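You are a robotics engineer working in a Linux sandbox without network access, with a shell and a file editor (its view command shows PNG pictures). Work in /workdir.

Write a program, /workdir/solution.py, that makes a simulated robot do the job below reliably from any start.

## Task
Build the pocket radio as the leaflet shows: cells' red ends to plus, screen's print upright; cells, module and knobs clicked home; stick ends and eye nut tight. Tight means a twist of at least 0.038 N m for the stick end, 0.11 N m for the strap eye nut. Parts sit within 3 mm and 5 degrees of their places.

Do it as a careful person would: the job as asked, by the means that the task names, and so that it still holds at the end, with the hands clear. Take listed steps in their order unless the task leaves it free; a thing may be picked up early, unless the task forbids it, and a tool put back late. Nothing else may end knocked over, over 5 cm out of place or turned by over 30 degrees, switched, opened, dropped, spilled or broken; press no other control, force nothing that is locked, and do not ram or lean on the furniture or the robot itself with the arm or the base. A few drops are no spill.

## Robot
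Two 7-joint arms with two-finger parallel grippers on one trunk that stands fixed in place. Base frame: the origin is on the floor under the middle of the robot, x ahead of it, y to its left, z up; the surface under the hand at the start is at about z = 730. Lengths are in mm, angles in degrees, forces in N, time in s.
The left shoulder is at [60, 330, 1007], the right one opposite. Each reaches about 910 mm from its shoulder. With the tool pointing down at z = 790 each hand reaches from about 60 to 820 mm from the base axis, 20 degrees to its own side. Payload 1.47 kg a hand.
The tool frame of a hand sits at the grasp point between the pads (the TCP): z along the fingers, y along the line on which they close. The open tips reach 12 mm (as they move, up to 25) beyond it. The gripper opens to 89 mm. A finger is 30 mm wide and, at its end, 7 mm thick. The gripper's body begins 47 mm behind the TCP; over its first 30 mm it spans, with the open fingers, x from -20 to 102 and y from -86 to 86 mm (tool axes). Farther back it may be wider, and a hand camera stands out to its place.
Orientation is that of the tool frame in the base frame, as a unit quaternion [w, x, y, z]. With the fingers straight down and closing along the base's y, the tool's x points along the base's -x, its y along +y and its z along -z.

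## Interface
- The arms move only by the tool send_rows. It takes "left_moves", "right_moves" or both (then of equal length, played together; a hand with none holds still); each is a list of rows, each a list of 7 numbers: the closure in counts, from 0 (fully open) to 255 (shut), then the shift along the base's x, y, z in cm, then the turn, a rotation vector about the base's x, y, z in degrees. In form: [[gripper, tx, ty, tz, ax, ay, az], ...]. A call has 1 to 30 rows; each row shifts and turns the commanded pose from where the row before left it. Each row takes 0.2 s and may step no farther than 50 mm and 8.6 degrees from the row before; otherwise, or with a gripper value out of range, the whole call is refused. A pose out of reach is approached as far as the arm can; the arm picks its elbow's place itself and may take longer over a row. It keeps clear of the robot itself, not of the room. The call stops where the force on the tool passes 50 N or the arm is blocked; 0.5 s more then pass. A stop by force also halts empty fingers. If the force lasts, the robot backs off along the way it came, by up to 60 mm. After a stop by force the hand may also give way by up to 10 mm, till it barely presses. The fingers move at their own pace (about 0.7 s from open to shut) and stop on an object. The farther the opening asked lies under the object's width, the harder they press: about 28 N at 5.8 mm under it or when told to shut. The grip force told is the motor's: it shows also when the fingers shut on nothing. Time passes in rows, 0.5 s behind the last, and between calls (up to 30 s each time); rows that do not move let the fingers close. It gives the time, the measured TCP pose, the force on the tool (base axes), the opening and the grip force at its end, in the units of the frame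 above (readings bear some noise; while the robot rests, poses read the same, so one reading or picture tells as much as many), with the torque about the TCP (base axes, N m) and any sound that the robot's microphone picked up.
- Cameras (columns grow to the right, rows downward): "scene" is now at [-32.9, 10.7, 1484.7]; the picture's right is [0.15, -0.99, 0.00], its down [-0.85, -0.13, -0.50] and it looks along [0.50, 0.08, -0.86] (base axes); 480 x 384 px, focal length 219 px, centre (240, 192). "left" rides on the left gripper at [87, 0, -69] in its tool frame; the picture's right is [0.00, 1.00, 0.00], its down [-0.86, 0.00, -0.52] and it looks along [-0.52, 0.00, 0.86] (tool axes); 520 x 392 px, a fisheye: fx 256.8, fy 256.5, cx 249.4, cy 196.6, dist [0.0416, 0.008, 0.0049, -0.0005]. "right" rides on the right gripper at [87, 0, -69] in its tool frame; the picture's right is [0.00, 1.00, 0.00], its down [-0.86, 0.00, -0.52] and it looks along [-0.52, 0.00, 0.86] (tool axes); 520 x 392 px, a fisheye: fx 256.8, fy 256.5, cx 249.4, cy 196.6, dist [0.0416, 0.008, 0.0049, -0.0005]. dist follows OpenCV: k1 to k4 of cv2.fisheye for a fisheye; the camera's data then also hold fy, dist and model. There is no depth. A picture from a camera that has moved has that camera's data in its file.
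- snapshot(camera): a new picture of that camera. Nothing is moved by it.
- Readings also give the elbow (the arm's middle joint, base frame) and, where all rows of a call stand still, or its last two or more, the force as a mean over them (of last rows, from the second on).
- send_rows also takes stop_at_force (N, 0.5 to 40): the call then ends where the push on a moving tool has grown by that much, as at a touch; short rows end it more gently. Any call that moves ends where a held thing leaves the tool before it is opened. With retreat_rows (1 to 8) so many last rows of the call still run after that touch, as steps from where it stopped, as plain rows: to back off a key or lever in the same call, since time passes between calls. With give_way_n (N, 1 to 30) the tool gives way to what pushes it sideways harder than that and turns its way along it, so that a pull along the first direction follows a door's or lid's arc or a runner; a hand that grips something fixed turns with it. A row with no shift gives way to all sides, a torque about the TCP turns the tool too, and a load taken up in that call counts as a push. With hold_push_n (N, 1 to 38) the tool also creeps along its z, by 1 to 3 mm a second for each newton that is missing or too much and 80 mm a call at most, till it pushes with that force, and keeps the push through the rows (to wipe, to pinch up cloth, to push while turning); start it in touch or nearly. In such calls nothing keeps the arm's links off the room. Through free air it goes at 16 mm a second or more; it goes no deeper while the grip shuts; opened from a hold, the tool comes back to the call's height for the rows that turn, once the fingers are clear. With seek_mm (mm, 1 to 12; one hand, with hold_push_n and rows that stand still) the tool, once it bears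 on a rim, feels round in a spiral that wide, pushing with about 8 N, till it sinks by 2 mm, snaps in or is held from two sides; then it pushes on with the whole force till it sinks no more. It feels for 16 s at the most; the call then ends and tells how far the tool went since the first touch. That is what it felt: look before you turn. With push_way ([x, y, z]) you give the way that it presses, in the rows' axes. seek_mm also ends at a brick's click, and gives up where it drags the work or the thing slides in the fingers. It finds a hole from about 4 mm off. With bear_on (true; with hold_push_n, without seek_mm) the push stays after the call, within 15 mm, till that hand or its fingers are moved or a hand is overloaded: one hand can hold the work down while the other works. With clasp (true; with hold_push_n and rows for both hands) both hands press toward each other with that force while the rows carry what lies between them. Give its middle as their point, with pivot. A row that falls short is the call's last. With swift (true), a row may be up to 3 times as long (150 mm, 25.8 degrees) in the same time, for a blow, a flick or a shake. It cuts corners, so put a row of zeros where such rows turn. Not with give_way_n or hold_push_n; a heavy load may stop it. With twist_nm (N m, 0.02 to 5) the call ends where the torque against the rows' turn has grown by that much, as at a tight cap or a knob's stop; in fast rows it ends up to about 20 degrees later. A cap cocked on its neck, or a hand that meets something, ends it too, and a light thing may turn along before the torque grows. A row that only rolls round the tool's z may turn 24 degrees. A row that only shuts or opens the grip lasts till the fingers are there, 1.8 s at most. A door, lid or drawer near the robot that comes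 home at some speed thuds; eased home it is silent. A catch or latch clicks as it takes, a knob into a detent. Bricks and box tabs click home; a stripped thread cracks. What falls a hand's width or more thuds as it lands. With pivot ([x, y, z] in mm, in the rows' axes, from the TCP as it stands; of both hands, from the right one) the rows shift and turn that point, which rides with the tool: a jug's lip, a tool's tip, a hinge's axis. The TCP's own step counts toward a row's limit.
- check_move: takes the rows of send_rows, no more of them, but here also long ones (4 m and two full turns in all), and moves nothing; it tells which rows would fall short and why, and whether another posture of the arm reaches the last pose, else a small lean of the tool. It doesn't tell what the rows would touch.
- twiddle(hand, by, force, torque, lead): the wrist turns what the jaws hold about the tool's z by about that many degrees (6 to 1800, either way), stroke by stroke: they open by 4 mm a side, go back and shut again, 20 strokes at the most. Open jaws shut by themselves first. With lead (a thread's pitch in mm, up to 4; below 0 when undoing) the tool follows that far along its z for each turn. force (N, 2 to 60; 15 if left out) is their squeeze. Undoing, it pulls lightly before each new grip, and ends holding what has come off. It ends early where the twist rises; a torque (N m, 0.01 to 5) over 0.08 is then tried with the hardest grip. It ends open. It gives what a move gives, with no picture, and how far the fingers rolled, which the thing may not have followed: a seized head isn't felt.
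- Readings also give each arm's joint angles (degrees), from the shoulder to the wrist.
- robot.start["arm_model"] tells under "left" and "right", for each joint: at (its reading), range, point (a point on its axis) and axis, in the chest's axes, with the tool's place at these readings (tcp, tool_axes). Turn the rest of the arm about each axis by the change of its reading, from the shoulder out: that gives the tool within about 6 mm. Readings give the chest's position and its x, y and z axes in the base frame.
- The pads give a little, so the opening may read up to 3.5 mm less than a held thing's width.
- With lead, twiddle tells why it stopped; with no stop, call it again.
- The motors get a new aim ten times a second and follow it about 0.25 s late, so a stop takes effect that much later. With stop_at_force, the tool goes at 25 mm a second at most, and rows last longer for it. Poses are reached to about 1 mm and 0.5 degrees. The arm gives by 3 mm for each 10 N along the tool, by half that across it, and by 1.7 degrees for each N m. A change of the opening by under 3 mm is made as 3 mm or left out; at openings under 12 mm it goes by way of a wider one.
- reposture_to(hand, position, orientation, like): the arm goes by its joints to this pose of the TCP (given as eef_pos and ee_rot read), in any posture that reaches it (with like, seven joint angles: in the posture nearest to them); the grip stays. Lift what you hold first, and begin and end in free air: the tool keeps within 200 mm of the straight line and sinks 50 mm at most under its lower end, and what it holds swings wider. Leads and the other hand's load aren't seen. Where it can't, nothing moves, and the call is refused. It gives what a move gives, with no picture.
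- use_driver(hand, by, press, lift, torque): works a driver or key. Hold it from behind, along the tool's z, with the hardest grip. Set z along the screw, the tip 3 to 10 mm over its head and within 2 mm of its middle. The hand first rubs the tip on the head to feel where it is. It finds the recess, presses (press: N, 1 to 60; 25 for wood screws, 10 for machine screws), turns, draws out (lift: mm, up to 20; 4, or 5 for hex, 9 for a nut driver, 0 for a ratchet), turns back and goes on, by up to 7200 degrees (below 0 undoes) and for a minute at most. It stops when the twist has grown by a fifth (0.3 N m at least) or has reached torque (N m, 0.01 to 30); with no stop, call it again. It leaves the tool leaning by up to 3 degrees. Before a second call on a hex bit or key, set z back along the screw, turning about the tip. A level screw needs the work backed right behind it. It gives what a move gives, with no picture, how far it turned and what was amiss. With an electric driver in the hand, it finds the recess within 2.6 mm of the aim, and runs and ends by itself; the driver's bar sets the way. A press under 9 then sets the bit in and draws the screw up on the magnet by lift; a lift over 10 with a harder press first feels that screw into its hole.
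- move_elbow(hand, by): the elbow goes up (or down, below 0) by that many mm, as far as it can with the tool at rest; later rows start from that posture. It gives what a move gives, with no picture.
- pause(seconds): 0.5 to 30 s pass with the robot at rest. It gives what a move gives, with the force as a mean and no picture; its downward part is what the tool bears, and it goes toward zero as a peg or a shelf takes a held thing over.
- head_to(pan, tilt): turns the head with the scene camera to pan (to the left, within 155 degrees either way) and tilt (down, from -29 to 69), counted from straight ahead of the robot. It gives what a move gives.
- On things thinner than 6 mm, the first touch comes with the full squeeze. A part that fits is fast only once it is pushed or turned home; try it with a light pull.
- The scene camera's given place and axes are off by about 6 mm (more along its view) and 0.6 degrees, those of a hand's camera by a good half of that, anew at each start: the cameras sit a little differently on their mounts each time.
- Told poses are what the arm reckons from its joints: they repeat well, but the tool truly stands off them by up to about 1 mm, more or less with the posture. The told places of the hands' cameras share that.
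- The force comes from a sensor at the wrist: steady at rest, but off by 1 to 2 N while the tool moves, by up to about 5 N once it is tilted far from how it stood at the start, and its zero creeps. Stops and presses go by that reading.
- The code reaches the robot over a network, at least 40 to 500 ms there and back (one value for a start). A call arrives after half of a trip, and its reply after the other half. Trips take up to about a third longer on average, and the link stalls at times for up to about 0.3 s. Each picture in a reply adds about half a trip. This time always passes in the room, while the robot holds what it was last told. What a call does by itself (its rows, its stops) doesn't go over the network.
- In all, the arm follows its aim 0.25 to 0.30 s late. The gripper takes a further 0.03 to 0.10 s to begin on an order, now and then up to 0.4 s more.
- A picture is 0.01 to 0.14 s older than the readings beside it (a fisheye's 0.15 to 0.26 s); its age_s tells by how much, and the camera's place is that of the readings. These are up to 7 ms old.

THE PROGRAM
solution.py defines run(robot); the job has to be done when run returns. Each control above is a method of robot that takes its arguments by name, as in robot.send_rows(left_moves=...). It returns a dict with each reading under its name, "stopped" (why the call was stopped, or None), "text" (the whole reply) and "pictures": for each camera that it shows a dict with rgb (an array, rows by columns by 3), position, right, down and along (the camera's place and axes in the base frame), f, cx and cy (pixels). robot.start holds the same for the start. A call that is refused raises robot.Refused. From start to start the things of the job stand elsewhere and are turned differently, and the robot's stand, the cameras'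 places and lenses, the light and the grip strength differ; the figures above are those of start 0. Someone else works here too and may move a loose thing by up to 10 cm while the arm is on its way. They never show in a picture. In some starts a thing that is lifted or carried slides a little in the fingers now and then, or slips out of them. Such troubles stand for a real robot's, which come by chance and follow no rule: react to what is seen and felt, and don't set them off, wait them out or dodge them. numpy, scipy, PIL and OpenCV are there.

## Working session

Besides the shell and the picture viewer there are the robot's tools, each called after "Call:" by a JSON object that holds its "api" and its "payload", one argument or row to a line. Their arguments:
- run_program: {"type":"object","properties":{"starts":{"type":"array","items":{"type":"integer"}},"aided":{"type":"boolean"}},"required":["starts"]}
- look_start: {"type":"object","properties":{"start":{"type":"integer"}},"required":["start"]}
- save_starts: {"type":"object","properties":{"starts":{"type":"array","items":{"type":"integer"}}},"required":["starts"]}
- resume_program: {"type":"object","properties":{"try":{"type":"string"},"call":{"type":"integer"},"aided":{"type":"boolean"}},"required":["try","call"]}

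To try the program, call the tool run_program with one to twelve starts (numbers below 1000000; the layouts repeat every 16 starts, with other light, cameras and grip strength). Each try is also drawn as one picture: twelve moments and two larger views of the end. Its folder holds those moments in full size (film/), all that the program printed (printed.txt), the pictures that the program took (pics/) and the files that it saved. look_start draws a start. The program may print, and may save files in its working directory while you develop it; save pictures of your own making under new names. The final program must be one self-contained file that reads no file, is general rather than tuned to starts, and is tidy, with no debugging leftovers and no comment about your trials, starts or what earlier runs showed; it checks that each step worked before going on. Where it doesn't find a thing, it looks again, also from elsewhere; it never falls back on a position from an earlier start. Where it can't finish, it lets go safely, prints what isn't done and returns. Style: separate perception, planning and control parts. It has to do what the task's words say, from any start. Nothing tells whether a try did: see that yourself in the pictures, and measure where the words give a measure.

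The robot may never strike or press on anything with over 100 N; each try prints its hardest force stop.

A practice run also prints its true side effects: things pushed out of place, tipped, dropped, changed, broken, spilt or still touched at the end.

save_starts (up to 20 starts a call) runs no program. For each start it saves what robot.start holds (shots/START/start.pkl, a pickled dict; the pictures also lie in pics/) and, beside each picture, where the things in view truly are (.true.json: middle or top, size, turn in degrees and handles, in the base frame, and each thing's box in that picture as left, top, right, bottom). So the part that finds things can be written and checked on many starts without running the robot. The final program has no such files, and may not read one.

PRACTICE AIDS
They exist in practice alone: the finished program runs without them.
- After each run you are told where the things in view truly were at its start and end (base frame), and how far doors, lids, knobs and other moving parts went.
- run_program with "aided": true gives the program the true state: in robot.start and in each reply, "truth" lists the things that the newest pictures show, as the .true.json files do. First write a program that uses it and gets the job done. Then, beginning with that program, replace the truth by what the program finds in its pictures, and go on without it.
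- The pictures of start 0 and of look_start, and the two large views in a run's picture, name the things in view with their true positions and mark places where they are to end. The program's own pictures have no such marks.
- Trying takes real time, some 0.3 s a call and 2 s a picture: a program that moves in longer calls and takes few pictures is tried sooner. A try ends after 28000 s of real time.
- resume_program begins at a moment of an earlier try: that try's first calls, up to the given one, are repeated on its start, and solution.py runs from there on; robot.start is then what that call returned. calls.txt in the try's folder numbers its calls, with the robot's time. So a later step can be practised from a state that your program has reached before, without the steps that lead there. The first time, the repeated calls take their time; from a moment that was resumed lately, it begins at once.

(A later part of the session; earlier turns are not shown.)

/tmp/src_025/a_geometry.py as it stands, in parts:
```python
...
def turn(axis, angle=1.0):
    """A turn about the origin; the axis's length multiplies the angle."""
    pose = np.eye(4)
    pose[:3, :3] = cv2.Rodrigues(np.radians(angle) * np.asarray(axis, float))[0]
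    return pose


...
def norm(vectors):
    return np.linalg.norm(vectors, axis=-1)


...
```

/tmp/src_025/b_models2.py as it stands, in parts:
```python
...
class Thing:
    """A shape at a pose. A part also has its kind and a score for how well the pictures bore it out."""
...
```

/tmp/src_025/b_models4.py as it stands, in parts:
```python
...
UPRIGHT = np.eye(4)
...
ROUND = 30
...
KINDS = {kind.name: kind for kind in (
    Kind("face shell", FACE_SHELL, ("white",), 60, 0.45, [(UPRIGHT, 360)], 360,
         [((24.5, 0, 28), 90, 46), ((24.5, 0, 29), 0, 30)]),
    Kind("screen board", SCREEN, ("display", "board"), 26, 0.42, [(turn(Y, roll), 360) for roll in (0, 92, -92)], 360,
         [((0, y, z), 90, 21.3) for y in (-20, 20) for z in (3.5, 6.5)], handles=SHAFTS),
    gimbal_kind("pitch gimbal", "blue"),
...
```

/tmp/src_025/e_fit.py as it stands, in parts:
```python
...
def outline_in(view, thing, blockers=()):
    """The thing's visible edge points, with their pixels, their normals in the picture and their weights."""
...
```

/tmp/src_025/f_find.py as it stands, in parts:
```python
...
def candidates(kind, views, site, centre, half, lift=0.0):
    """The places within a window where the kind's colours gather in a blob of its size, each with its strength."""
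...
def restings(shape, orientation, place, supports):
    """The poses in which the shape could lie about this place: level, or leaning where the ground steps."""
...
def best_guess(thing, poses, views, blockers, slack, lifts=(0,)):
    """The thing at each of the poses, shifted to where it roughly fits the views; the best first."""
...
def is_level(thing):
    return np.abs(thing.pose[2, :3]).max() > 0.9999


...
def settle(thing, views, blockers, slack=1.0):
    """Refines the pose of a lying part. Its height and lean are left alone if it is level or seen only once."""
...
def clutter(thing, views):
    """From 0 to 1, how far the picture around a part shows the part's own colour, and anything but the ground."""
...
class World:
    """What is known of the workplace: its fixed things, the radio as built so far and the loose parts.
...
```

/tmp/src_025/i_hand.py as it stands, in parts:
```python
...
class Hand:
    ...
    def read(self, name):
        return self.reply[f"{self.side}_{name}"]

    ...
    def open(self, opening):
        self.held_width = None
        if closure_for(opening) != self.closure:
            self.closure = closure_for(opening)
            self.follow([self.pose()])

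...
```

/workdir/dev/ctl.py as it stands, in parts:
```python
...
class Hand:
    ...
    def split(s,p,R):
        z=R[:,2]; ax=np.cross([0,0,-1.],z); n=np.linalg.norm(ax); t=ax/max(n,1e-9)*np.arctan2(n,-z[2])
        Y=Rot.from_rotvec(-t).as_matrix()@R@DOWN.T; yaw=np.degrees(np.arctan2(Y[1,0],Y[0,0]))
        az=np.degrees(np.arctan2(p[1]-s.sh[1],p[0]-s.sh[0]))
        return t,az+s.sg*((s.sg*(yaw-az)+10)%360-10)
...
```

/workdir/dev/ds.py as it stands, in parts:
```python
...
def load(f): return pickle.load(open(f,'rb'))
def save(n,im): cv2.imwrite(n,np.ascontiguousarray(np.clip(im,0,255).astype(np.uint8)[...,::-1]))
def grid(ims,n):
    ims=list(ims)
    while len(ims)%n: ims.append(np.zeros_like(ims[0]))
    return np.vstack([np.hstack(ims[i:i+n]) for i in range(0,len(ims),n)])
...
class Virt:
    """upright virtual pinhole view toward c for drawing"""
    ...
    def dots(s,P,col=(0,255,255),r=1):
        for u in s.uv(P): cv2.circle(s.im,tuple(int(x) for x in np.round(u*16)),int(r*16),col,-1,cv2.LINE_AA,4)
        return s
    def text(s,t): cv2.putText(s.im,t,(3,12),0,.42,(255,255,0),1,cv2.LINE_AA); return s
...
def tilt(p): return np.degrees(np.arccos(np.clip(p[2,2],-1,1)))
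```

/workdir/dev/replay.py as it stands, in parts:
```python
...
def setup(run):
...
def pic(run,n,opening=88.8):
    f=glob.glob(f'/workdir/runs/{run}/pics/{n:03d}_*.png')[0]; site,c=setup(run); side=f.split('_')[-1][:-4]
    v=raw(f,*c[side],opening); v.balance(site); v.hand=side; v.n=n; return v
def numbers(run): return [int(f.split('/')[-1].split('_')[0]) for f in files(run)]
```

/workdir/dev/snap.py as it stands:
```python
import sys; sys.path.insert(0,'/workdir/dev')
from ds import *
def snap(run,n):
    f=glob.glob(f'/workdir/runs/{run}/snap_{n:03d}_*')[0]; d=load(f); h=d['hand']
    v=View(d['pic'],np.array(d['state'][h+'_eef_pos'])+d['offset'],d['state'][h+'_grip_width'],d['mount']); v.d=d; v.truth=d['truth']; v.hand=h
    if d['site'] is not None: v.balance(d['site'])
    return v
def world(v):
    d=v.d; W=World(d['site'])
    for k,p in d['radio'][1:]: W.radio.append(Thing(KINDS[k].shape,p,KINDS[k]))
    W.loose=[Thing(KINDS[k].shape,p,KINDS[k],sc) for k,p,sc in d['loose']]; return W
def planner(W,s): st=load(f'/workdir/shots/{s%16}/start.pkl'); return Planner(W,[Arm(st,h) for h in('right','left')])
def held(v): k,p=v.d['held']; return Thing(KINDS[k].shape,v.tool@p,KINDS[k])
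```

```bash
cd /workdir && sed -n 84,392p solution.py; cat dev/ds.py; cat dev/draw.py
```

```text
# ======================================================================================
# Models of the things
# ======================================================================================

BENCH_Z = 730.0
BOARD_Z = 741.0

# The shell's frame has its origin under the shell's middle, on the board; x points to the gimbals' side.
# A floor mark: its place, its bars and the window around it (half sizes), and the colour mix that shows it.
PLUS = [(5.6, 1.5), (1.5, 5.6)], (6.7, 6.7), (0, 1, 0)
MINUS = [(1.5, 5.6)], (4, 7.4), (0, 1, 0)
FLOOR_MARKS = [((-42.0, 25.5, 3.2), *PLUS), ((-42.0, -49.5, 3.2), *PLUS),
               ((-42.0, 50.65, 3.2), *MINUS), ((-42.0, -24.35, 3.2), *MINUS),
               ((29.3, 43.9, 3.2), [(2.4, 17.75)], (6.7, 20), (1, 0, -1)),
               ((29.3, -44.05, 3.2), [(4.0, 17.75)], (6.7, 20), (-1, 0, 1))]


def disc(diameter, x=0.0, y=0.0):
    angles = np.linspace(0, 2 * np.pi, 24 if diameter > 10 else 12, endpoint=False)
    return np.c_[x + diameter / 2 * np.cos(angles), y + diameter / 2 * np.sin(angles)]


def oblong(length, width, x=0.0, y=0.0, corner=0.0):
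    angles = np.radians([0, 30, 60, 90] if corner else [45])
    return np.array([(x + sx * (length / 2 - corner) + corner * np.cos(a + k * np.pi / 2),
                      y + sy * (width / 2 - corner) + corner * np.sin(a + k * np.pi / 2))
                     for k, (sx, sy) in enumerate(((1, 1), (-1, 1), (-1, -1), (1, -1))) for a in angles])


def spaced(length, spacing):
    """Evenly spread fractions of a length, about the spacing apart."""
    count = max(1, int(length / spacing + 0.63))
    return (np.arange(count) + 0.5) / count


class Prism:
    """A convex outline drawn out along z; with no height, it is a print or a hole in a surface."""

    def __init__(self, outline, low, high, colour=None, pose=np.eye(4), edged=True):
        self.outline, self.low, self.high = outline, low, high
        self.colour, self.pose, self.edged = colour, pose, edged
        self.sides = np.c_[np.roll(outline, -1, 0) - outline, np.zeros(len(outline))]
        self.outward = unit(np.cross(self.sides, Z))
        normals = np.vstack([self.outward, Z, -Z]) @ pose[:3, :3].T
        offsets = np.r_[(self.outward[:, :2] * outline).sum(1), high, -low] + normals @ pose[:3, 3]
        self.planes = np.c_[normals, -offsets]
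        self.corners = apply(pose, [(*point, z) for z in (low, high) for point in outline])

    def clearance(self, points):
        """How far the points lie outside; below zero inside."""
        return (points @ self.planes[:, :3].T + self.planes[:, 3]).max(-1)

    def edges(self, spacing):
        """Points on the edges, each with its direction and the normals of the two faces that meet there."""
        found = []
        for i, (corner, side, out) in enumerate(zip(self.outline, self.sides, self.outward)):
            for fraction in spaced(norm(side), spacing):
                point = corner + fraction * side[:2]
                found.append([(*point, self.high), side / spacing * spaced(norm(side), spacing)[0] * 2,
                              out if self.high > self.low else -Z, Z])
                if self.high > self.low:
                    found.append([(*point, self.low), found[-1][1], out, -Z])
            if self.high - self.low > 2.5:
                for fraction in spaced(self.high - self.low, spacing):
                    found.append([(*corner, self.low + fraction * (self.high - self.low)), Z, out, self.outward[i - 1]])
        found = np.array(found) @ self.pose[:3, :3].T
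        found[:, 0] += self.pose[:3, 3]
        return found

    def skin(self, spacing):
        """Points spread over the faces, each with its normal."""
        least, size = self.outline.min(0), np.ptp(self.outline, axis=0)
        caps = [least + size * fractions for fractions in itertools.product(*(spaced(s, spacing) for s in size))]
        caps = [point for point in caps if ((point - self.outline) * self.outward[:, :2]).sum(1).max() < -0.8]
        found = [[(*point, self.high), Z] for point in caps]
        if self.high > self.low:
            found += [[(*point, self.low), -Z] for point in caps]
        if self.high - self.low > 2.5:
            ends = np.cumsum(norm(self.sides))
            for along in spaced(ends[-1], spacing) * ends[-1]:
                i = np.searchsorted(ends, along)
                point = self.outline[i] + self.sides[i, :2] * (1 - (ends[i] - along) / norm(self.sides[i]))
                found += [[(*point, self.low + fraction * (self.high - self.low)), self.outward[i]]
                          for fraction in spaced(self.high - self.low, spacing)]
        found = np.reshape(found, (-1, 2, 3)) @ self.pose[:3, :3].T
        found[:, 0] += self.pose[:3, 3]
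        return found


class Shape:
    """A thing made of prisms, with the sample points by which it is fitted to pictures."""

    def __init__(self, prisms, spacing=None):
        self.solids = [prism for prism in prisms if prism.high > prism.low]
        self.planes = np.vstack([solid.planes for solid in self.solids])
        self.firsts = np.cumsum([0] + [len(solid.planes) for solid in self.solids[:-1]])
        self.corners = np.vstack([solid.corners for solid in self.solids])
        self.middle = (self.corners.min(0) + self.corners.max(0)) / 2
        self.radius = norm(self.corners - self.middle).max()
        self.points = np.vstack([self.corners, *(solid.corners.mean(0) for solid in self.solids)])
        if spacing:
            self.edges = np.vstack([prism.edges(spacing) for prism in prisms if prism.edged])
            self.points = np.vstack([self.points, self.edges[:, 0]])
            skin, colours = [np.zeros((0, 2, 3))], []
            for i, prism in enumerate(prisms):
                if prism.colour:
                    points = prism.skin(1.4 * spacing)
                    for cover in prisms[i + 1:]:
                        points = points[cover.clearance(points[:, 0] + 0.3 * points[:, 1]) > 0.8]
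                    skin.append(points)
                    colours += [prism.colour] * len(points)
            self.skin, self.colours = np.vstack(skin), np.array(colours)

    def clearance(self, points):
        return np.min([solid.clearance(points) for solid in self.solids], 0)

    def first_hits(self, starts, ends, inset=0.0):
        """At what fraction of each stretch the shape begins, or infinity if the stretch misses it."""
        start = starts @ self.planes[:, :3].T + self.planes[:, 3] + inset
        rate = (ends - starts) @ self.planes[:, :3].T
        crossing = -start / np.where(np.abs(rate) < 1e-9, 1e-9, rate)
        enter = np.maximum(np.maximum.reduceat(np.where(rate <= -1e-9, crossing, 0.0), self.firsts, 1), 0)
        leave = np.minimum(np.minimum.reduceat(np.where(rate > -1e-9, crossing, 1.0), self.firsts, 1), 1)
        return np.where(enter < leave, enter, np.inf).min(1)


class Thing:
    """A shape at a pose. A part also has its kind and a score for how well the pictures bore it out."""

    def __init__(self, shape, pose, kind=None, score=0.0):
        self.shape, self.pose, self.kind, self.score = shape, pose, kind, score
        self.back = inverse(pose)
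        self.middle = apply(pose, shape.middle)

    def at(self, pose):
        return Thing(self.shape, pose, self.kind, self.score)

    def points(self):
        return apply(self.pose, self.shape.points)

    def clearance(self, points):
        return self.shape.clearance(apply(self.back, points))

    def hides(self, points, eye):
        return self.shape.first_hits(apply(self.back, points), apply(self.back, eye), 0.15) < 1

    def top(self, points):
        """The thing's height over each point; that of the bench where it isn't there."""
        low, high = (apply(self.back, points * (1, 1, 0) + (0, 0, z)) for z in (BENCH_Z, BENCH_Z + 100))
        return BENCH_Z + 100 * np.maximum(1 - self.shape.first_hits(high, low), 0)

    def gap(self, others, most=30.0):
        """The smallest distance to the other things, up to a limit; below zero where they overlap."""
        own = self.points()
        for other in others:
            close = own[norm(own - other.middle) < other.shape.radius + most]
            if len(close):
                most = min(most, other.clearance(close).min(), self.clearance(other.points()).min())
        return most


# The hand, in the tool's frame.
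DOWN = turn(Y, 180)
WIDEST = 88.8
PALM = Prism(oblong(46, 172, 3), -150, -47)
WRIST = Prism(disc(92), -250, -110)
HAND_CAMERA = Prism(oblong(76, 90, 64), -110, -47)
CAMERA_IN_TOOL = shift(87, 0, -69) @ turn(Z, 90) @ turn(X, -31.11)


def finger_reach(opening):
    """How far the fingertips stand beyond the TCP."""
    return np.interp(opening, [0, 8, 19, 33, 47, 68, 89], [24.6, 25.2, 25.4, 24.8, 23.3, 19.0, 12.1])


def finger_prisms(opening):
    """The two fingers with their links."""
    tip, half = finger_reach(opening), opening / 2
    return [prism for side in (1, -1) for prism in (
        Prism(oblong(30, 40, 0, tip - 20, corner=5), -half * side - 3.5 * (side + 1), -half * side - 3.5 * (side - 1),
              pose=turn(X, 90)),
        Prism(oblong(20, 12, 0, side * (half + 6)), tip - 40, tip - 7),
        Prism(oblong(36, 20, 0, side * (half + 11)), -50, tip - 38),
        Prism(oblong(28, 42, 0, side * (half + 22)), -50, tip - 52))]


@functools.lru_cache(None)
def hand_shape(opening):
    return Shape([*finger_prisms(opening), PALM, WRIST, HAND_CAMERA], 8)


SIDES = (1, -1)
ALONG_Y = turn(X, -90)

# Things that stay where they are, in the shell's frame.
BACK_SHELL = Shape([Prism(oblong(130, 158, corner=12), 0, 7.5, "dark"), Prism(disc(4.7, 9), 30, 53.5, "steel")], 4)
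JIG = Shape([Prism(outline, 0, 6.5) for a in SIDES for b in SIDES
             for outline in (oblong(6, 36, 68.8 * a, 68 * b), oblong(36, 6, 53.8 * a, 83 * b))])
STRIPS = Shape([Prism(oblong(3.6, 44, x, y), 0, 3) for x in (-125.5, -104.5) for y in (165.4, 265.4)]
               + [Prism(oblong(30, 7.6, -30, y), 0, 6.3) for y in (-185, -245)], 5)
BOARD = Shape([Prism(oblong(300, 640, -35), -30, 0)])
BENCH = Shape([Prism(oblong(1000, 1500, 230, 290), -60, BENCH_Z - BOARD_Z)])
WORK_AREA = (-22, 25, 0), (220, 455)
MAT_LINES = [((-205, 0, -11), (-205, 330 * side, -11)) for side in SIDES] + [
    ((-200, 350 * side, -11), (120, 350 * side, -11)) for side in SIDES]
LEAFLET_PLAY = 50.0
SURROUNDINGS = Shape([Prism(oblong(400, 500, 200), -50, 330, pose=shift(148, -50, -11) @ turn(Y, 26)),
                      Prism(oblong(90, 110, 195, 315), -11, 16), Prism(oblong(400, 400, 180, 715), -11, 5)])

# The parts, each in a frame that lies as the shell's once the part is in its place.
CELL = Shape([Prism(disc(18.3), -22.1, 32.3, "green", ALONG_Y), Prism(disc(18.3), -31.3, -22.1, "red", ALONG_Y),
              Prism(disc(6), -32.4, -31.3, None, ALONG_Y, edged=False)], 3)
MODULE = Shape([Prism(oblong(33.2, 23.2), 0, 24.7, "brass")], 3)
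SCREEN = Shape([Prism(oblong(21.8, 108), 0, 1.0, "board"), Prism(oblong(21.3, 51.8), 1.0, 12.7, "dark"),
                Prism(oblong(16.5, 46.6), 12.7, 12.7, "display"), Prism(oblong(7.9, 9.7, 0, -15), 12.7, 12.7, "dark")]
               + [prism for side in SIDES for prism in (
                   Prism(oblong(11, 11, 0, 44 * side), 1.0, 7.7, "steel"),
                   Prism(disc(5.5, 0, 44 * side), 7.7, 25.3, "steel"),
                   Prism(disc(4.4, 0, 32 * side), 1.0, 1.0))], 3)
SHAFTS = tuple(Shape([Prism(disc(5.5, 0, 44 * side), 13.5, 25.3)]) for side in SIDES)
FACE_SHELL = Shape([Prism(oblong(129.8, 157.8, corner=11.2), 0, 25.9, "white"),
                    Prism(oblong(16.6, 47.6, -12), 25.9, 25.9),
                    Prism(oblong(42, 29, 24.5, corner=4), 25.9, 38, "grey"),
                    Prism(disc(10, 34), 38, 38, "white"), Prism(disc(6.8, 9), 38, 38)]
                   + [Prism(disc(size, x, 44 * side), 25.9, 25.9)
                      for side in SIDES for size, x in ((39.4, 29), (8.5, -12))], 6)
KNOB = Shape([Prism(disc(15.6), 0, 12.4, "orange")], 2)
STICK_END = Shape([Prism(disc(12.5), 0, 17.5, "steel")], 2)
EYE_NUT = Shape([Prism(disc(16.4), 0, 10.1, "brass"), Prism(disc(14, 0, 16.8), -1.4, 1.4, "brass", turn(X, 90))]
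                + [Prism(disc(8.6, 0, 16.8), z, z, None, turn(X, 90)) for z in (-1.4, 1.4)], 2)


def gimbal_shape(colour):
    return Shape([Prism(oblong(45.9, 45.9, corner=3), 0, 26.2, "dark"), Prism(disc(38.2), 26.2, 30.6, colour),
                  Prism(disc(31.1), 30.6, 30.6, "dark"), Prism(disc(7), 30.6, 39, None, edged=False),
                  Prism(disc(3.8), 39, 48, "steel")]
                 + [Prism(disc(3.8, 19 * a, 19 * b), 26.8, 26.8) for a in SIDES for b in SIDES], 4)


# Colours against the board's wood, as log(red / green), log(blue / green) and log brightness: mean and spread.
COLOURS = {"wood": ((0.0, 0.0, -0.03), (0.03, 0.04, 0.2)), "mat": ((-0.32, 0.16, -0.12), (0.055, 0.045, 0.25)),
           "red": ((0.85, 0.12, -0.6), (0.3, 0.12, 0.45)), "green": ((-0.78, -0.35, -0.4), (0.2, 0.13, 0.33)),
           "blue": ((-0.55, 0.75, -0.65), (0.15, 0.18, 0.55)), "orange": ((0.38, -0.36, -0.33), (0.12, 0.19, 0.37)),
           "brass": ((0.06, -0.4, -0.35), (0.1, 0.22, 0.4)), "white": ((-0.14, 0.24, 0.4), (0.04, 0.055, 0.2)),
           "grey": ((-0.13, 0.25, -0.32), (0.04, 0.06, 0.25)), "steel": ((-0.11, 0.2, 0.0), (0.06, 0.08, 0.35)),
           "display": ((-0.2, 0.15, 0.22), (0.045, 0.06, 0.16)), "board": ((-0.52, -0.04, -0.75), (0.19, 0.11, 0.33)),
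           "dark": ((-0.1, 0.19, -0.95), (0.13, 0.16, 0.4))}

UPRIGHT = np.eye(4)
LYING = turn(Y, 90)
ROUND = 30


@dataclasses.dataclass(eq=False)
class Kind:
    """A sort of part.

    colours, blob: what gives it away in a picture, and the width of that patch.
    sure: the score from which a fit counts as the part.
    rests: the orientations in which it can lie, each with the turn about the vertical after which it looks the same.
    symmetry: the turn about its own z after which it fits its seat again.
    grips: the ways to hold it that leave room for the fingers in the radio, each as the place of the
        fingertips' middle, the turn of the jaws about z, and the width.
    bore: the diameter of a hole that alone tells its bottom from its top.
    ribbed: whether ribs alone tell its top from its other sides.
    handles: the pieces by which it is stood up, if it is too wide for the jaws as a whole.
    """

    name: str
    shape: Shape
    colours: tuple
    blob: int
    sure: float
    rests: list
    symmetry: int
    grips: list
    bore: float = 0.0
    ribbed: bool = False
    handles: tuple = ()


def gimbal_kind(name, colour):
    return Kind(name, gimbal_shape(colour), (colour, "dark"), 22, 0.45, [(UPRIGHT, 90), (LYING, 360)], 90,
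                [((0, 0, 18), 90, 46)])


# From the largest to the smallest.
KINDS = {kind.name: kind for kind in (
    Kind("face shell", FACE_SHELL, ("white",), 60, 0.45, [(UPRIGHT, 360)], 360,
         [((24.5, 0, 28), 90, 46), ((24.5, 0, 29), 0, 30)]),
    Kind("screen board", SCREEN, ("display", "board"), 26, 0.42, [(turn(Y, roll), 360) for roll in (0, 92, -92)], 360,
         [((0, y, z), 90, 21.3) for y in (-20, 20) for z in (3.5, 6.5)], handles=SHAFTS),
    gimbal_kind("pitch gimbal", "blue"),
    gimbal_kind("throttle gimbal", "red"),
    Kind("cell", CELL, ("green",), 18, 0.45, [(UPRIGHT, 360)], 360, [((0, 0, -5), 90, 18.3)]),
    Kind("link module", MODULE, ("brass",), 15, 0.42, [(UPRIGHT, 180), (LYING, 180)], 180,
         [((0, 0, 12), 0, 23.5)], ribbed=True),
    Kind("eye nut", EYE_NUT, ("brass",), 8, 0.47,
         [(LYING @ turn(Z, roll), 360) for roll in (0, 60, 120)] + [(turn(Y, 115) @ turn(Z, 90), 360), (UPRIGHT, 180)],
         ROUND, [((0, 0, 2.5), 0, 16.4)]),
    Kind("knob", KNOB, ("orange",), 7, 0.42, [(UPRIGHT, 0), (LYING, 180)], ROUND,
         [((0, 0, 2.5), 0, 15.8)], bore=6.0),
    Kind("stick end", STICK_END, ("steel",), 7, 0.47, [(LYING, 180), (UPRIGHT, 0)], ROUND,
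         [((0, 0, 5), 0, 12.5)], bore=3.8))}


@dataclasses.dataclass(eq=False)
class Step:
import sys,glob,pickle,os,numpy as np,cv2
np.set_printoptions(linewidth=200,suppress=True,precision=2)
src=''.join(open(f).read() for f in sorted(glob.glob(__import__('os').environ.get('SRC','/workdir/src')+'/*.py')))
exec(compile(src,'src','exec'),globals())
RUNS={int(d.split('start')[1])%16:d for d in glob.glob('/workdir/runs/01[01]_start*')}
def load(f): return pickle.load(open(f,'rb'))
def save(n,im): cv2.imwrite(n,np.ascontiguousarray(np.clip(im,0,255).astype(np.uint8)[...,::-1]))
def grid(ims,n):
    ims=list(ims)
    while len(ims)%n: ims.append(np.zeros_like(ims[0]))
    return np.vstack([np.hstack(ims[i:i+n]) for i in range(0,len(ims),n)])
def mkview(f):
    d=load(f); h=d['hand']; v=View(d['pic'],d['state'][h+'_eef_pos'],d['state'][h+'_grip_width']); v.hand=h; v.truth=d['truth']; v.file=f; v.state=d['state']; return v
def views(s,tag='',h=''): return [mkview(f) for f in sorted(glob.glob(f'{RUNS[s]}/snap_*{h}_{tag}*.pkl'))]
def true(v,name,near=None):
    t=[t for t in v.truth if t['name']==name]
    if near is not None: t.sort(key=lambda t:np.hypot(*(np.array(t['centre'])-near)[:2]))
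    return t[0] if t else None
class Virt:
    """upright virtual pinhole view toward c for drawing"""
    def __init__(s,v,c,size,px,g=.7):
        s.v=v; s.c=np.array(c,float); s.e=v.camera[:3,3]; a=unit(s.c-s.e); r=np.cross(a,Z)
        if norm(r)<.1: r=-v.camera[:3,0]
        s.r=unit(r-a*(a@r)); s.d=np.cross(a,s.r); s.a=a; s.k=px/size; s.px=px
        t=(np.arange(px)-px/2+.5)/s.k; uv=v.project(s.c+t[None,:,None]*s.r+t[:,None,None]*s.d).astype(np.float32)
        im=cv2.remap(v.rgb,uv[...,0],uv[...,1],cv2.INTER_CUBIC); s.im=(255*(np.clip(im,0,255)/255)**g).astype(np.uint8)
    def uv(s,P):
        d=P-s.e; d=d*(norm(s.c-s.e)/(d@s.a))[:,None]; return np.c_[d@s.r,d@s.d]*s.k+s.px/2-.5
    def dots(s,P,col=(0,255,255),r=1):
        for u in s.uv(P): cv2.circle(s.im,tuple(int(x) for x in np.round(u*16)),int(r*16),col,-1,cv2.LINE_AA,4)
        return s
    def text(s,t): cv2.putText(s.im,t,(3,12),0,.42,(255,255,0),1,cv2.LINE_AA); return s
INV={'cell':'lithium cell','link module':'link module','screen board':'screen board','throttle gimbal':'throttle gimbal','pitch gimbal':'pitch gimbal','face shell':'radio face shell','knob':'trim knob','stick end':'stick end','eye nut':'strap eye nut'}
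def cviews(s,tag='',h=''):
    cal=load('/workdir/dev/cal.pkl'); V=views(s,tag,h)
    for v in V: v.camera=v.tool@cal[s,v.hand][0]; v.shell=cal[s,v.hand][1]
    return V
NAMES={'lithium cell':'cell','link module':'link module','screen board':'screen board','throttle gimbal':'throttle gimbal','pitch gimbal':'pitch gimbal','radio face shell':'face shell','trim knob':'knob','stick end':'stick end','strap eye nut':'eye nut'}
def tilt(p): return np.degrees(np.arccos(np.clip(p[2,2],-1,1)))
from snap import *
def draw(V,things,name='/workdir/pics/tmp.png',at=None,size=150,px=300,n=4):
    ims=[]
    for t in things:
        for v in V:
            w=Virt(v,t.middle if at is None else at,max(size if at is not None else 0,t.shape.radius*2.8,60),px); P=outline_in(v,t)[0]
            if len(P): w.dots(P,(255,0,255),.8)
            ims.append(w.text('%s %.2f t%.0f'%(t.kind.name[:6],t.score,tilt(t.pose))).im)
    save(name,grid(ims,min(n,len(ims))))
```

```bash
cd /workdir && cat > dev/nut1.py <<'EOF'
from replay import *
from draw import draw
import time
def spot(V,site):
    return max(candidates(KINDS['eye nut'],V,site,np.mean([v.tool[:3,3] for v in V],0),(90,90)),key=lambda b:b[1])[0]
ims=[]
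for run,ns in (('025_start78',(368,370)),('025_start81',(396,398)),('025_start81',(371,373))):
    site,_=setup(run); V=[pic(run,n) for n in ns]; w=World(site); kind=KINDS['eye nut']
    p=spot(V,site); print(run,p)
    for d in [(0,0,0),(3,0,0),(-3,0,0),(0,3,0),(0,-3,0),(0,6,0),(0,-6,0)]:
        place=p+d
        poses=[pose for rest,period in kind.rests for yaw in range(0,max(period,1),20) for pose in restings(kind.shape,turn(Z,yaw)@rest,place,w.floor)]
        g=best_guess(Thing(kind.shape,UPRIGHT,kind),poses,V,[],1.5)
        fits=[settle(x,V,[],1.5) for x in g[:12]]
        print(d,' '.join('t%.0f:%.2f>%.2f'%(tilt(a.pose),a.score,b.score) for a,b in zip(g,fits)))
        if d==(0,0,0):
            for up in (True,False):
                c=[f for f in [settle(x,V,[],1.5) for x in [x for x in g if (tilt(x.pose)<20)==up][:6]]]
                t=max(c,key=lambda f:f.score)
                for v in V:
                    q=Virt(v,t.middle,50,300); q.dots(outline_in(v,t)[0],(255,0,255),.8); ims.append(q.text('%.2f t%.0f c%s'%(t.score,tilt(t.pose),np.round(clutter(t,V),2))).im)
save('/workdir/pics/tmp.png',grid(ims,4))
EOF
cd dev && OMP_NUM_THREADS=1 python3 nut1.py
```

```text
025_start78 [659.48 106.9  752.9 ]
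(0, 0, 0) t0:0.75>0.71 t90:0.72>0.71 t0:0.72>0.68 t0:0.71>0.67 t90:0.70>0.71 t0:0.67>0.63 t90:0.67>0.67 t90:0.66>0.69 t0:0.66>0.60 t90:0.65>0.69 t90:0.62>0.69 t0:0.62>0.61
(3, 0, 0) t0:0.74>0.71 t0:0.73>0.68 t90:0.73>0.71 t90:0.71>0.70 t0:0.70>0.67 t90:0.67>0.67 t0:0.67>0.60 t0:0.66>0.61 t90:0.66>0.69 t90:0.65>0.68 t90:0.62>0.69 t0:0.62>0.56
(-3, 0, 0) t0:0.75>0.71 t90:0.72>0.71 t0:0.72>0.71 t0:0.71>0.67 t90:0.69>0.66 t0:0.68>0.69 t90:0.66>0.67 t0:0.66>0.61 t90:0.66>0.68 t90:0.66>0.69 t90:0.62>0.69 t0:0.62>0.56
(0, 3, 0) t0:0.74>0.71 t0:0.73>0.68 t90:0.72>0.71 t90:0.70>0.71 t0:0.69>0.67 t0:0.67>0.64 t90:0.67>0.69 t90:0.66>0.67 t90:0.66>0.69 t0:0.66>0.61 t90:0.63>0.69 t0:0.62>0.61
(0, -3, 0) t0:0.76>0.71 t0:0.73>0.68 t90:0.73>0.71 t0:0.71>0.67 t90:0.69>0.69 t0:0.68>0.64 t90:0.67>0.67 t0:0.67>0.62 t90:0.63>0.69 t90:0.63>0.69 t0:0.62>0.56 t90:0.61>0.68
(0, 6, 0) t0:0.74>0.71 t0:0.73>0.68 t90:0.71>0.70 t90:0.69>0.71 t0:0.68>0.67 t0:0.68>0.65 t90:0.66>0.69 t90:0.66>0.69 t90:0.66>0.67 t0:0.64>0.62 t90:0.63>0.69 t0:0.62>0.61
(0, -6, 0) t0:0.75>0.72 t0:0.73>0.66 t0:0.70>0.67 t0:0.68>0.68 t0:0.67>0.60 t0:0.62>0.57 t0:0.60>0.59 t0:0.59>0.59 t0:0.59>0.56 t115:0.59>0.59 t90:0.58>0.53 t115:0.57>0.58
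025_start81 [356.67  72.98 752.9 ]
(0, 0, 0) t90:0.70>0.66 t90:0.67>0.67 t0:0.66>0.65 t90:0.66>0.64 t0:0.65>0.59 t0:0.64>0.58 t0:0.62>0.59 t90:0.61>0.61 t90:0.59>0.64 t0:0.59>0.56 t0:0.59>0.55 t90:0.58>0.64
(3, 0, 0) t90:0.69>0.66 t90:0.67>0.67 t0:0.65>0.66 t90:0.65>0.64 t0:0.65>0.59 t0:0.64>0.62 t0:0.63>0.59 t90:0.61>0.61 t90:0.60>0.64 t0:0.60>0.54 t0:0.59>0.57 t90:0.58>0.64
(-3, 0, 0) t0:0.68>0.66 t90:0.65>0.66 t0:0.65>0.61 t0:0.64>0.60 t0:0.63>0.59 t90:0.62>0.66 t90:0.61>0.64 t0:0.59>0.59 t0:0.59>0.55 t90:0.58>0.66 t0:0.57>0.54 t90:0.57>0.65
(0, 3, 0) t90:0.70>0.66 t0:0.67>0.66 t90:0.66>0.67 t90:0.65>0.64 t0:0.65>0.59 t0:0.64>0.66 t0:0.62>0.58 t90:0.61>0.61 t90:0.59>0.64 t0:0.59>0.54 t0:0.58>0.57 t90:0.58>0.64
(0, -3, 0) t90:0.70>0.66 t90:0.68>0.67 t0:0.67>0.66 t90:0.66>0.64 t0:0.65>0.59 t0:0.64>0.60 t0:0.62>0.61 t90:0.61>0.61 t90:0.60>0.64 t0:0.59>0.57 t0:0.59>0.55 t90:0.58>0.64
(0, 6, 0) t90:0.69>0.67 t0:0.68>0.66 t90:0.67>0.67 t90:0.65>0.64 t0:0.64>0.59 t0:0.64>0.66 t90:0.61>0.61 t0:0.61>0.60 t90:0.60>0.64 t0:0.59>0.56 t90:0.58>0.66 t115:0.58>0.62
(0, -6, 0) t0:0.67>0.66 t0:0.65>0.61 t0:0.64>0.61 t0:0.62>0.62 t0:0.60>0.49 t0:0.59>0.55 t115:0.57>0.54 t0:0.56>0.54 t0:0.56>0.53 t0:0.56>0.54 t115:0.54>0.56 t115:0.54>0.54
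025_start81 [388.79  95.68 752.9 ]
(0, 0, 0) t0:0.66>0.62 t0:0.65>0.61 t90:0.65>0.65 t0:0.64>0.63 t90:0.63>0.65 t0:0.63>0.57 t90:0.62>0.62 t90:0.60>0.65 t90:0.59>0.64 t0:0.59>0.54 t90:0.59>0.63 t0:0.57>0.52
(3, 0, 0) t0:0.66>0.62 t0:0.66>0.62 t90:0.66>0.65 t90:0.64>0.64 t0:0.64>0.55 t0:0.63>0.63 t90:0.62>0.62 t90:0.61>0.65 t90:0.60>0.61 t90:0.60>0.64 t0:0.59>0.54 t0:0.57>0.51
(-3, 0, 0) t0:0.67>0.62 t90:0.65>0.65 t0:0.64>0.60 t0:0.63>0.58 t90:0.63>0.66 t0:0.63>0.56 t90:0.62>0.62 t90:0.61>0.65 t0:0.59>0.56 t90:0.59>0.51 t90:0.58>0.59 t0:0.57>0.51
(0, 3, 0) t0:0.68>0.62 t90:0.66>0.65 t0:0.66>0.61 t90:0.64>0.65 t0:0.64>0.58 t0:0.64>0.57 t90:0.62>0.62 t90:0.60>0.65 t90:0.59>0.51 t0:0.59>0.51 t90:0.59>0.58 t0:0.57>0.51
(0, -3, 0) t0:0.65>0.62 t90:0.64>0.65 t0:0.64>0.61 t0:0.63>0.60 t0:0.63>0.55 t90:0.62>0.65 t90:0.62>0.62 t90:0.60>0.65 t0:0.59>0.54 t90:0.59>0.63 t90:0.58>0.63 t0:0.57>0.53
(0, 6, 0) t0:0.68>0.62 t90:0.67>0.65 t0:0.66>0.60 t90:0.65>0.66 t0:0.64>0.59 t0:0.64>0.56 t90:0.61>0.62 t0:0.60>0.51 t90:0.60>0.65 t90:0.59>0.58 t90:0.59>0.51 t0:0.58>0.51
(0, -6, 0) t0:0.64>0.62 t0:0.64>0.61 t0:0.63>0.59 t0:0.63>0.55 t0:0.59>0.54 t0:0.56>0.53 t0:0.55>0.50 t0:0.54>0.55 t90:0.53>0.59 t115:0.52>0.52 t0:0.52>0.52 t90:0.51>0.55
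```

View /workdir/pics/tmp.png

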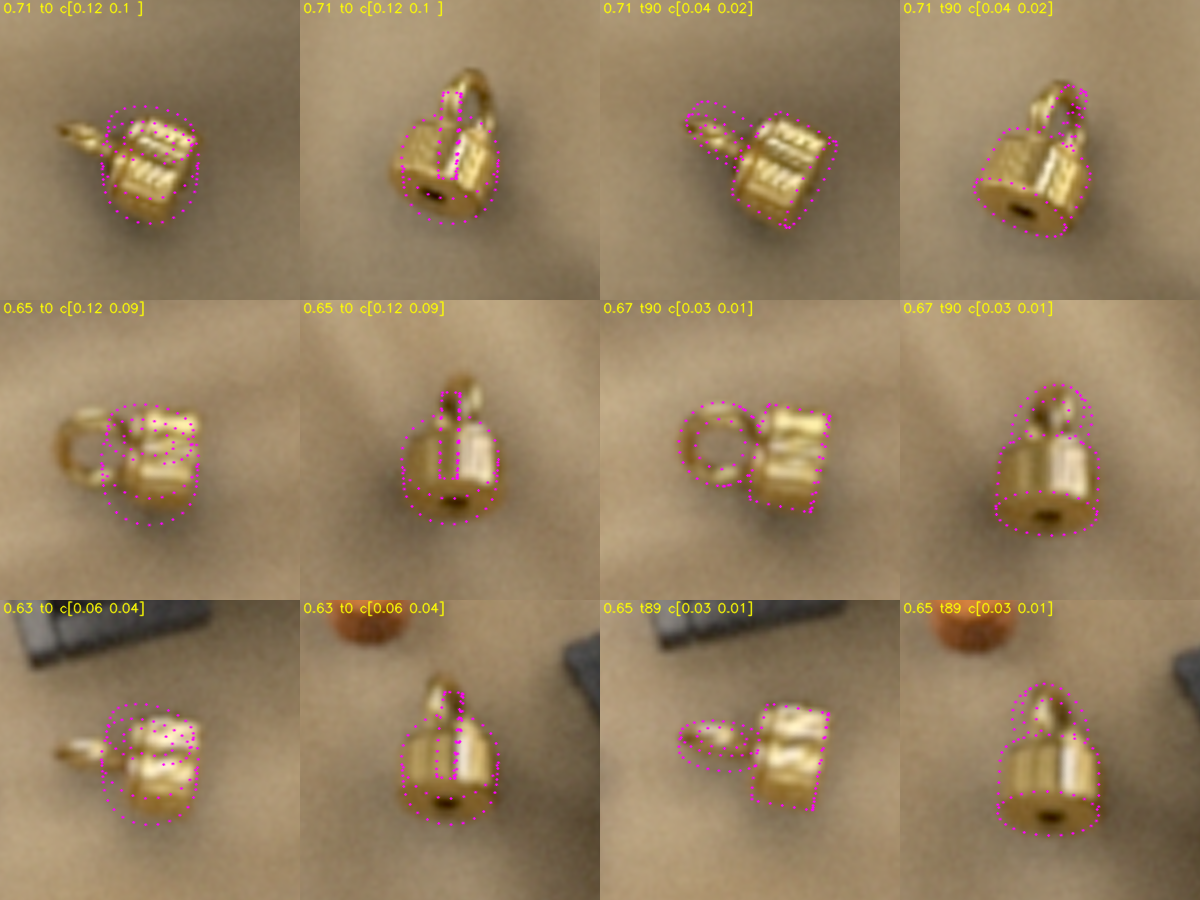

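```bash
cd /workdir && cat > dev/nut2.py <<'EOF'
# all close looks at small parts in runs 020/025: scores and clutter of the best fit of each rest
from replay import *
part=int(sys.argv[1]); out=[]
runs=sorted(d.split('/')[-1] for d in glob.glob('/workdir/runs/02[05]_start*'))[part::2]
for run in runs:
    site,_=setup(run); ns=numbers(run); w=World(site)
    for a,b in zip(ns,ns[1:]):
        if b-a>3 or a<200: continue
        ja,jb=(json.load(open(glob.glob(f'/workdir/runs/{run}/pics/{n:03d}_*.json')[0])) for n in (a,b))
        V=[pic(run,a),pic(run,b)]
        if V[0].hand!=V[1].hand or norm((V[0].tool-V[1].tool)[:3,3])>3: continue
        c=V[0].tool[:3,3]
        if norm((c-site[:3,3])[:2]/(75,90))<1.15: continue
        best=None
        for kind in KINDS.values():
            if kind.symmetry!=ROUND: continue
            bl=[x for x in candidates(kind,V,site,c,(30,30))]
            if not bl: continue
            p,s=max(bl,key=lambda x:x[1])
            if best is None or s>best[2]: best=kind,p,s
        if not best or best[2]<0.06: continue
        kind,place,s=best
        poses=[pose for rest,period in kind.rests for yaw in range(0,max(period,1),20) for pose in restings(kind.shape,turn(Z,yaw)@rest,place,w.floor)]
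        g=best_guess(Thing(kind.shape,UPRIGHT,kind),poses,V,[],1.5)
        idx=sorted({*range(min(5,len(g))),*[i for i,x in enumerate(g) if tilt(x.pose)<20][:2],*[i for i,x in enumerate(g) if tilt(x.pose)>=20][:4]})
        fits=[settle(g[i],V,[],1.5) for i in idx]
        out.append((run,a,b,kind.name,[(i,f.pose,f.score,clutter(f,V)) for i,f in zip(idx,fits)]))
pickle.dump(out,open(f'/workdir/dev/nut2_{part}.pkl','wb')); print(len(out))
EOF
cd dev && time (OMP_NUM_THREADS=1 timeout 560 python3 nut2.py 0 & OMP_NUM_THREADS=1 timeout 560 python3 nut2.py 1; wait)
```

```text
159
170
real	1m11.644s
user	2m14.417s
sys	0m1.643s
```

```bash
cd /workdir/dev && cat > nut3.py <<'EOF'
from replay import *
R=load('nut2_0.pkl')+load('nut2_1.pkl'); ims=[]
for name in ('eye nut','knob','stick end'):
    m0,m1=[],[]
    for run,a,b,k,F in R:
        if k!=name: continue
        kind=KINDS[k]
        old=max((f for f in F if f[0]<5),key=lambda f:f[2]+0.015*is_level(Thing(kind.shape,f[1])))
        key=lambda f:f[2]+0.015*is_level(Thing(kind.shape,f[1]))-0.3*f[3].sum()
        new=max(F,key=key); new5=max((f for f in F if f[0]<5),key=key)
        up=lambda f:tilt(f[1])<20
        ups=[f for f in F if up(f)]; ly=[f for f in F if not up(f)]
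        s=1 if up(new) else -1
        d0=s*(max(f[2] for f in ups)-max(f[2] for f in ly)); d1=s*(max(map(key,ups))-max(map(key,ly)))
        m0.append(d0); m1.append(d1)
        if up(old)!=up(new) or up(new5)!=up(new) or d1<0.04:
            print(run,a,k,'old',up(old),'new5',up(new5),'new',up(new),'%.3f %.3f'%(d0,d1),'score %.2f'%new[2])
            for n in (a,b):
                v=pic(run,n); t=Thing(kind.shape,new[1],kind); q=Virt(v,t.middle,50,200); q.dots(outline_in(v,t)[0],(255,0,255),.6); ims.append(q.text('%s %d %s %.2f'%(run[-2:],n,'UP' if up(new) else 'ly',d1)).im)
    print(name,len(m0),'margin old',np.percentile(m0,[0,5,25,50]).round(3),'new',np.percentile(m1,[0,5,25,50]).round(3))
save('/workdir/pics/tmp.png',grid(ims,8))
EOF
python3 nut3.py
```

```text
020_start62 406 eye nut old False new5 False new False -0.001 0.009 score 0.33
020_start66 211 eye nut old True new5 False new False -0.004 0.011 score 0.47
020_start66 321 eye nut old False new5 False new False 0.037 0.031 score 0.41
020_start70 349 eye nut old False new5 False new False 0.035 0.038 score 0.33
020_start76 330 eye nut old False new5 False new False 0.066 0.031 score 0.46
025_start74 280 eye nut old True new5 False new False -0.011 0.024 score 0.50
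025_start74 317 eye nut old False new5 False new False 0.042 0.039 score 0.44
025_start78 368 eye nut old True new5 False new False -0.001 0.045 score 0.71
025_start80 278 eye nut old True new5 False new False -0.018 0.036 score 0.41
025_start84 331 eye nut old False new5 False new False 0.017 0.036 score 0.40
020_start65 218 eye nut old True new5 True new False -0.035 0.004 score 0.43
020_start65 290 eye nut old True new5 False new False -0.000 0.045 score 0.46
020_start67 352 eye nut old False new5 False new False 0.038 0.027 score 0.42
020_start71 314 eye nut old True new5 True new True 0.010 0.019 score 0.45
020_start77 333 eye nut old False new5 False new False 0.016 0.013 score 0.44
025_start75 275 eye nut old True new5 True new True 0.004 0.027 score 0.41
025_start83 314 eye nut old True new5 True new True 0.010 0.006 score 0.37
025_start87 314 eye nut old True new5 False new False -0.004 0.002 score 0.46
eye nut 87 margin old [-0.04 -0.    0.04  0.1 ] new [0.   0.01 0.05 0.14]
knob 55 margin old [0.01 0.04 0.07 0.08] new [0.04 0.05 0.1  0.11]Traceback (most recent call last):
  File "/workdir/dev/nut3.py", line 14, in <module>
    d0=s*(max(f[2] for f in ups)-max(f[2] for f in ly)); d1=s*(max(map(key,ups))-max(map(key,ly)))
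          ~~~^^^^^^^^^^^^^^^^^^^
ValueError: max() iterable argument is empty
```

View /workdir/pics/tmp.png

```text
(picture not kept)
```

```bash
cd /workdir/dev && python3 - <<'EOF'
s=open('nut3.py').read()
s=s.replace("        s=1 if up(new) else -1\n","        if not ups or not ly or new[2]-0.3*new[3].sum()<0.47: continue\n        s=1 if up(new) else -1\n").replace("d1<0.04","d1<0.05")
open('nut3.py','w').write(s)
EOF
python3 nut3.py
```

```text
025_start78 368 eye nut old True new5 False new False -0.001 0.045 score 0.71
025_start81 371 eye nut old False new5 False new False 0.029 0.044 score 0.65
eye nut 58 margin old [-0.    0.04  0.1   0.14] new [0.04 0.08 0.14 0.17]
020_start71 780 knob old True new5 True new True 0.015 0.042 score 0.67
020_start77 481 knob old True new5 True new True 0.025 0.049 score 0.82
knob 55 margin old [0.01 0.04 0.07 0.08] new [0.04 0.05 0.1  0.11]
stick end 115 margin old [0.07 0.08 0.12 0.15] new [0.07 0.1  0.14 0.17]
```

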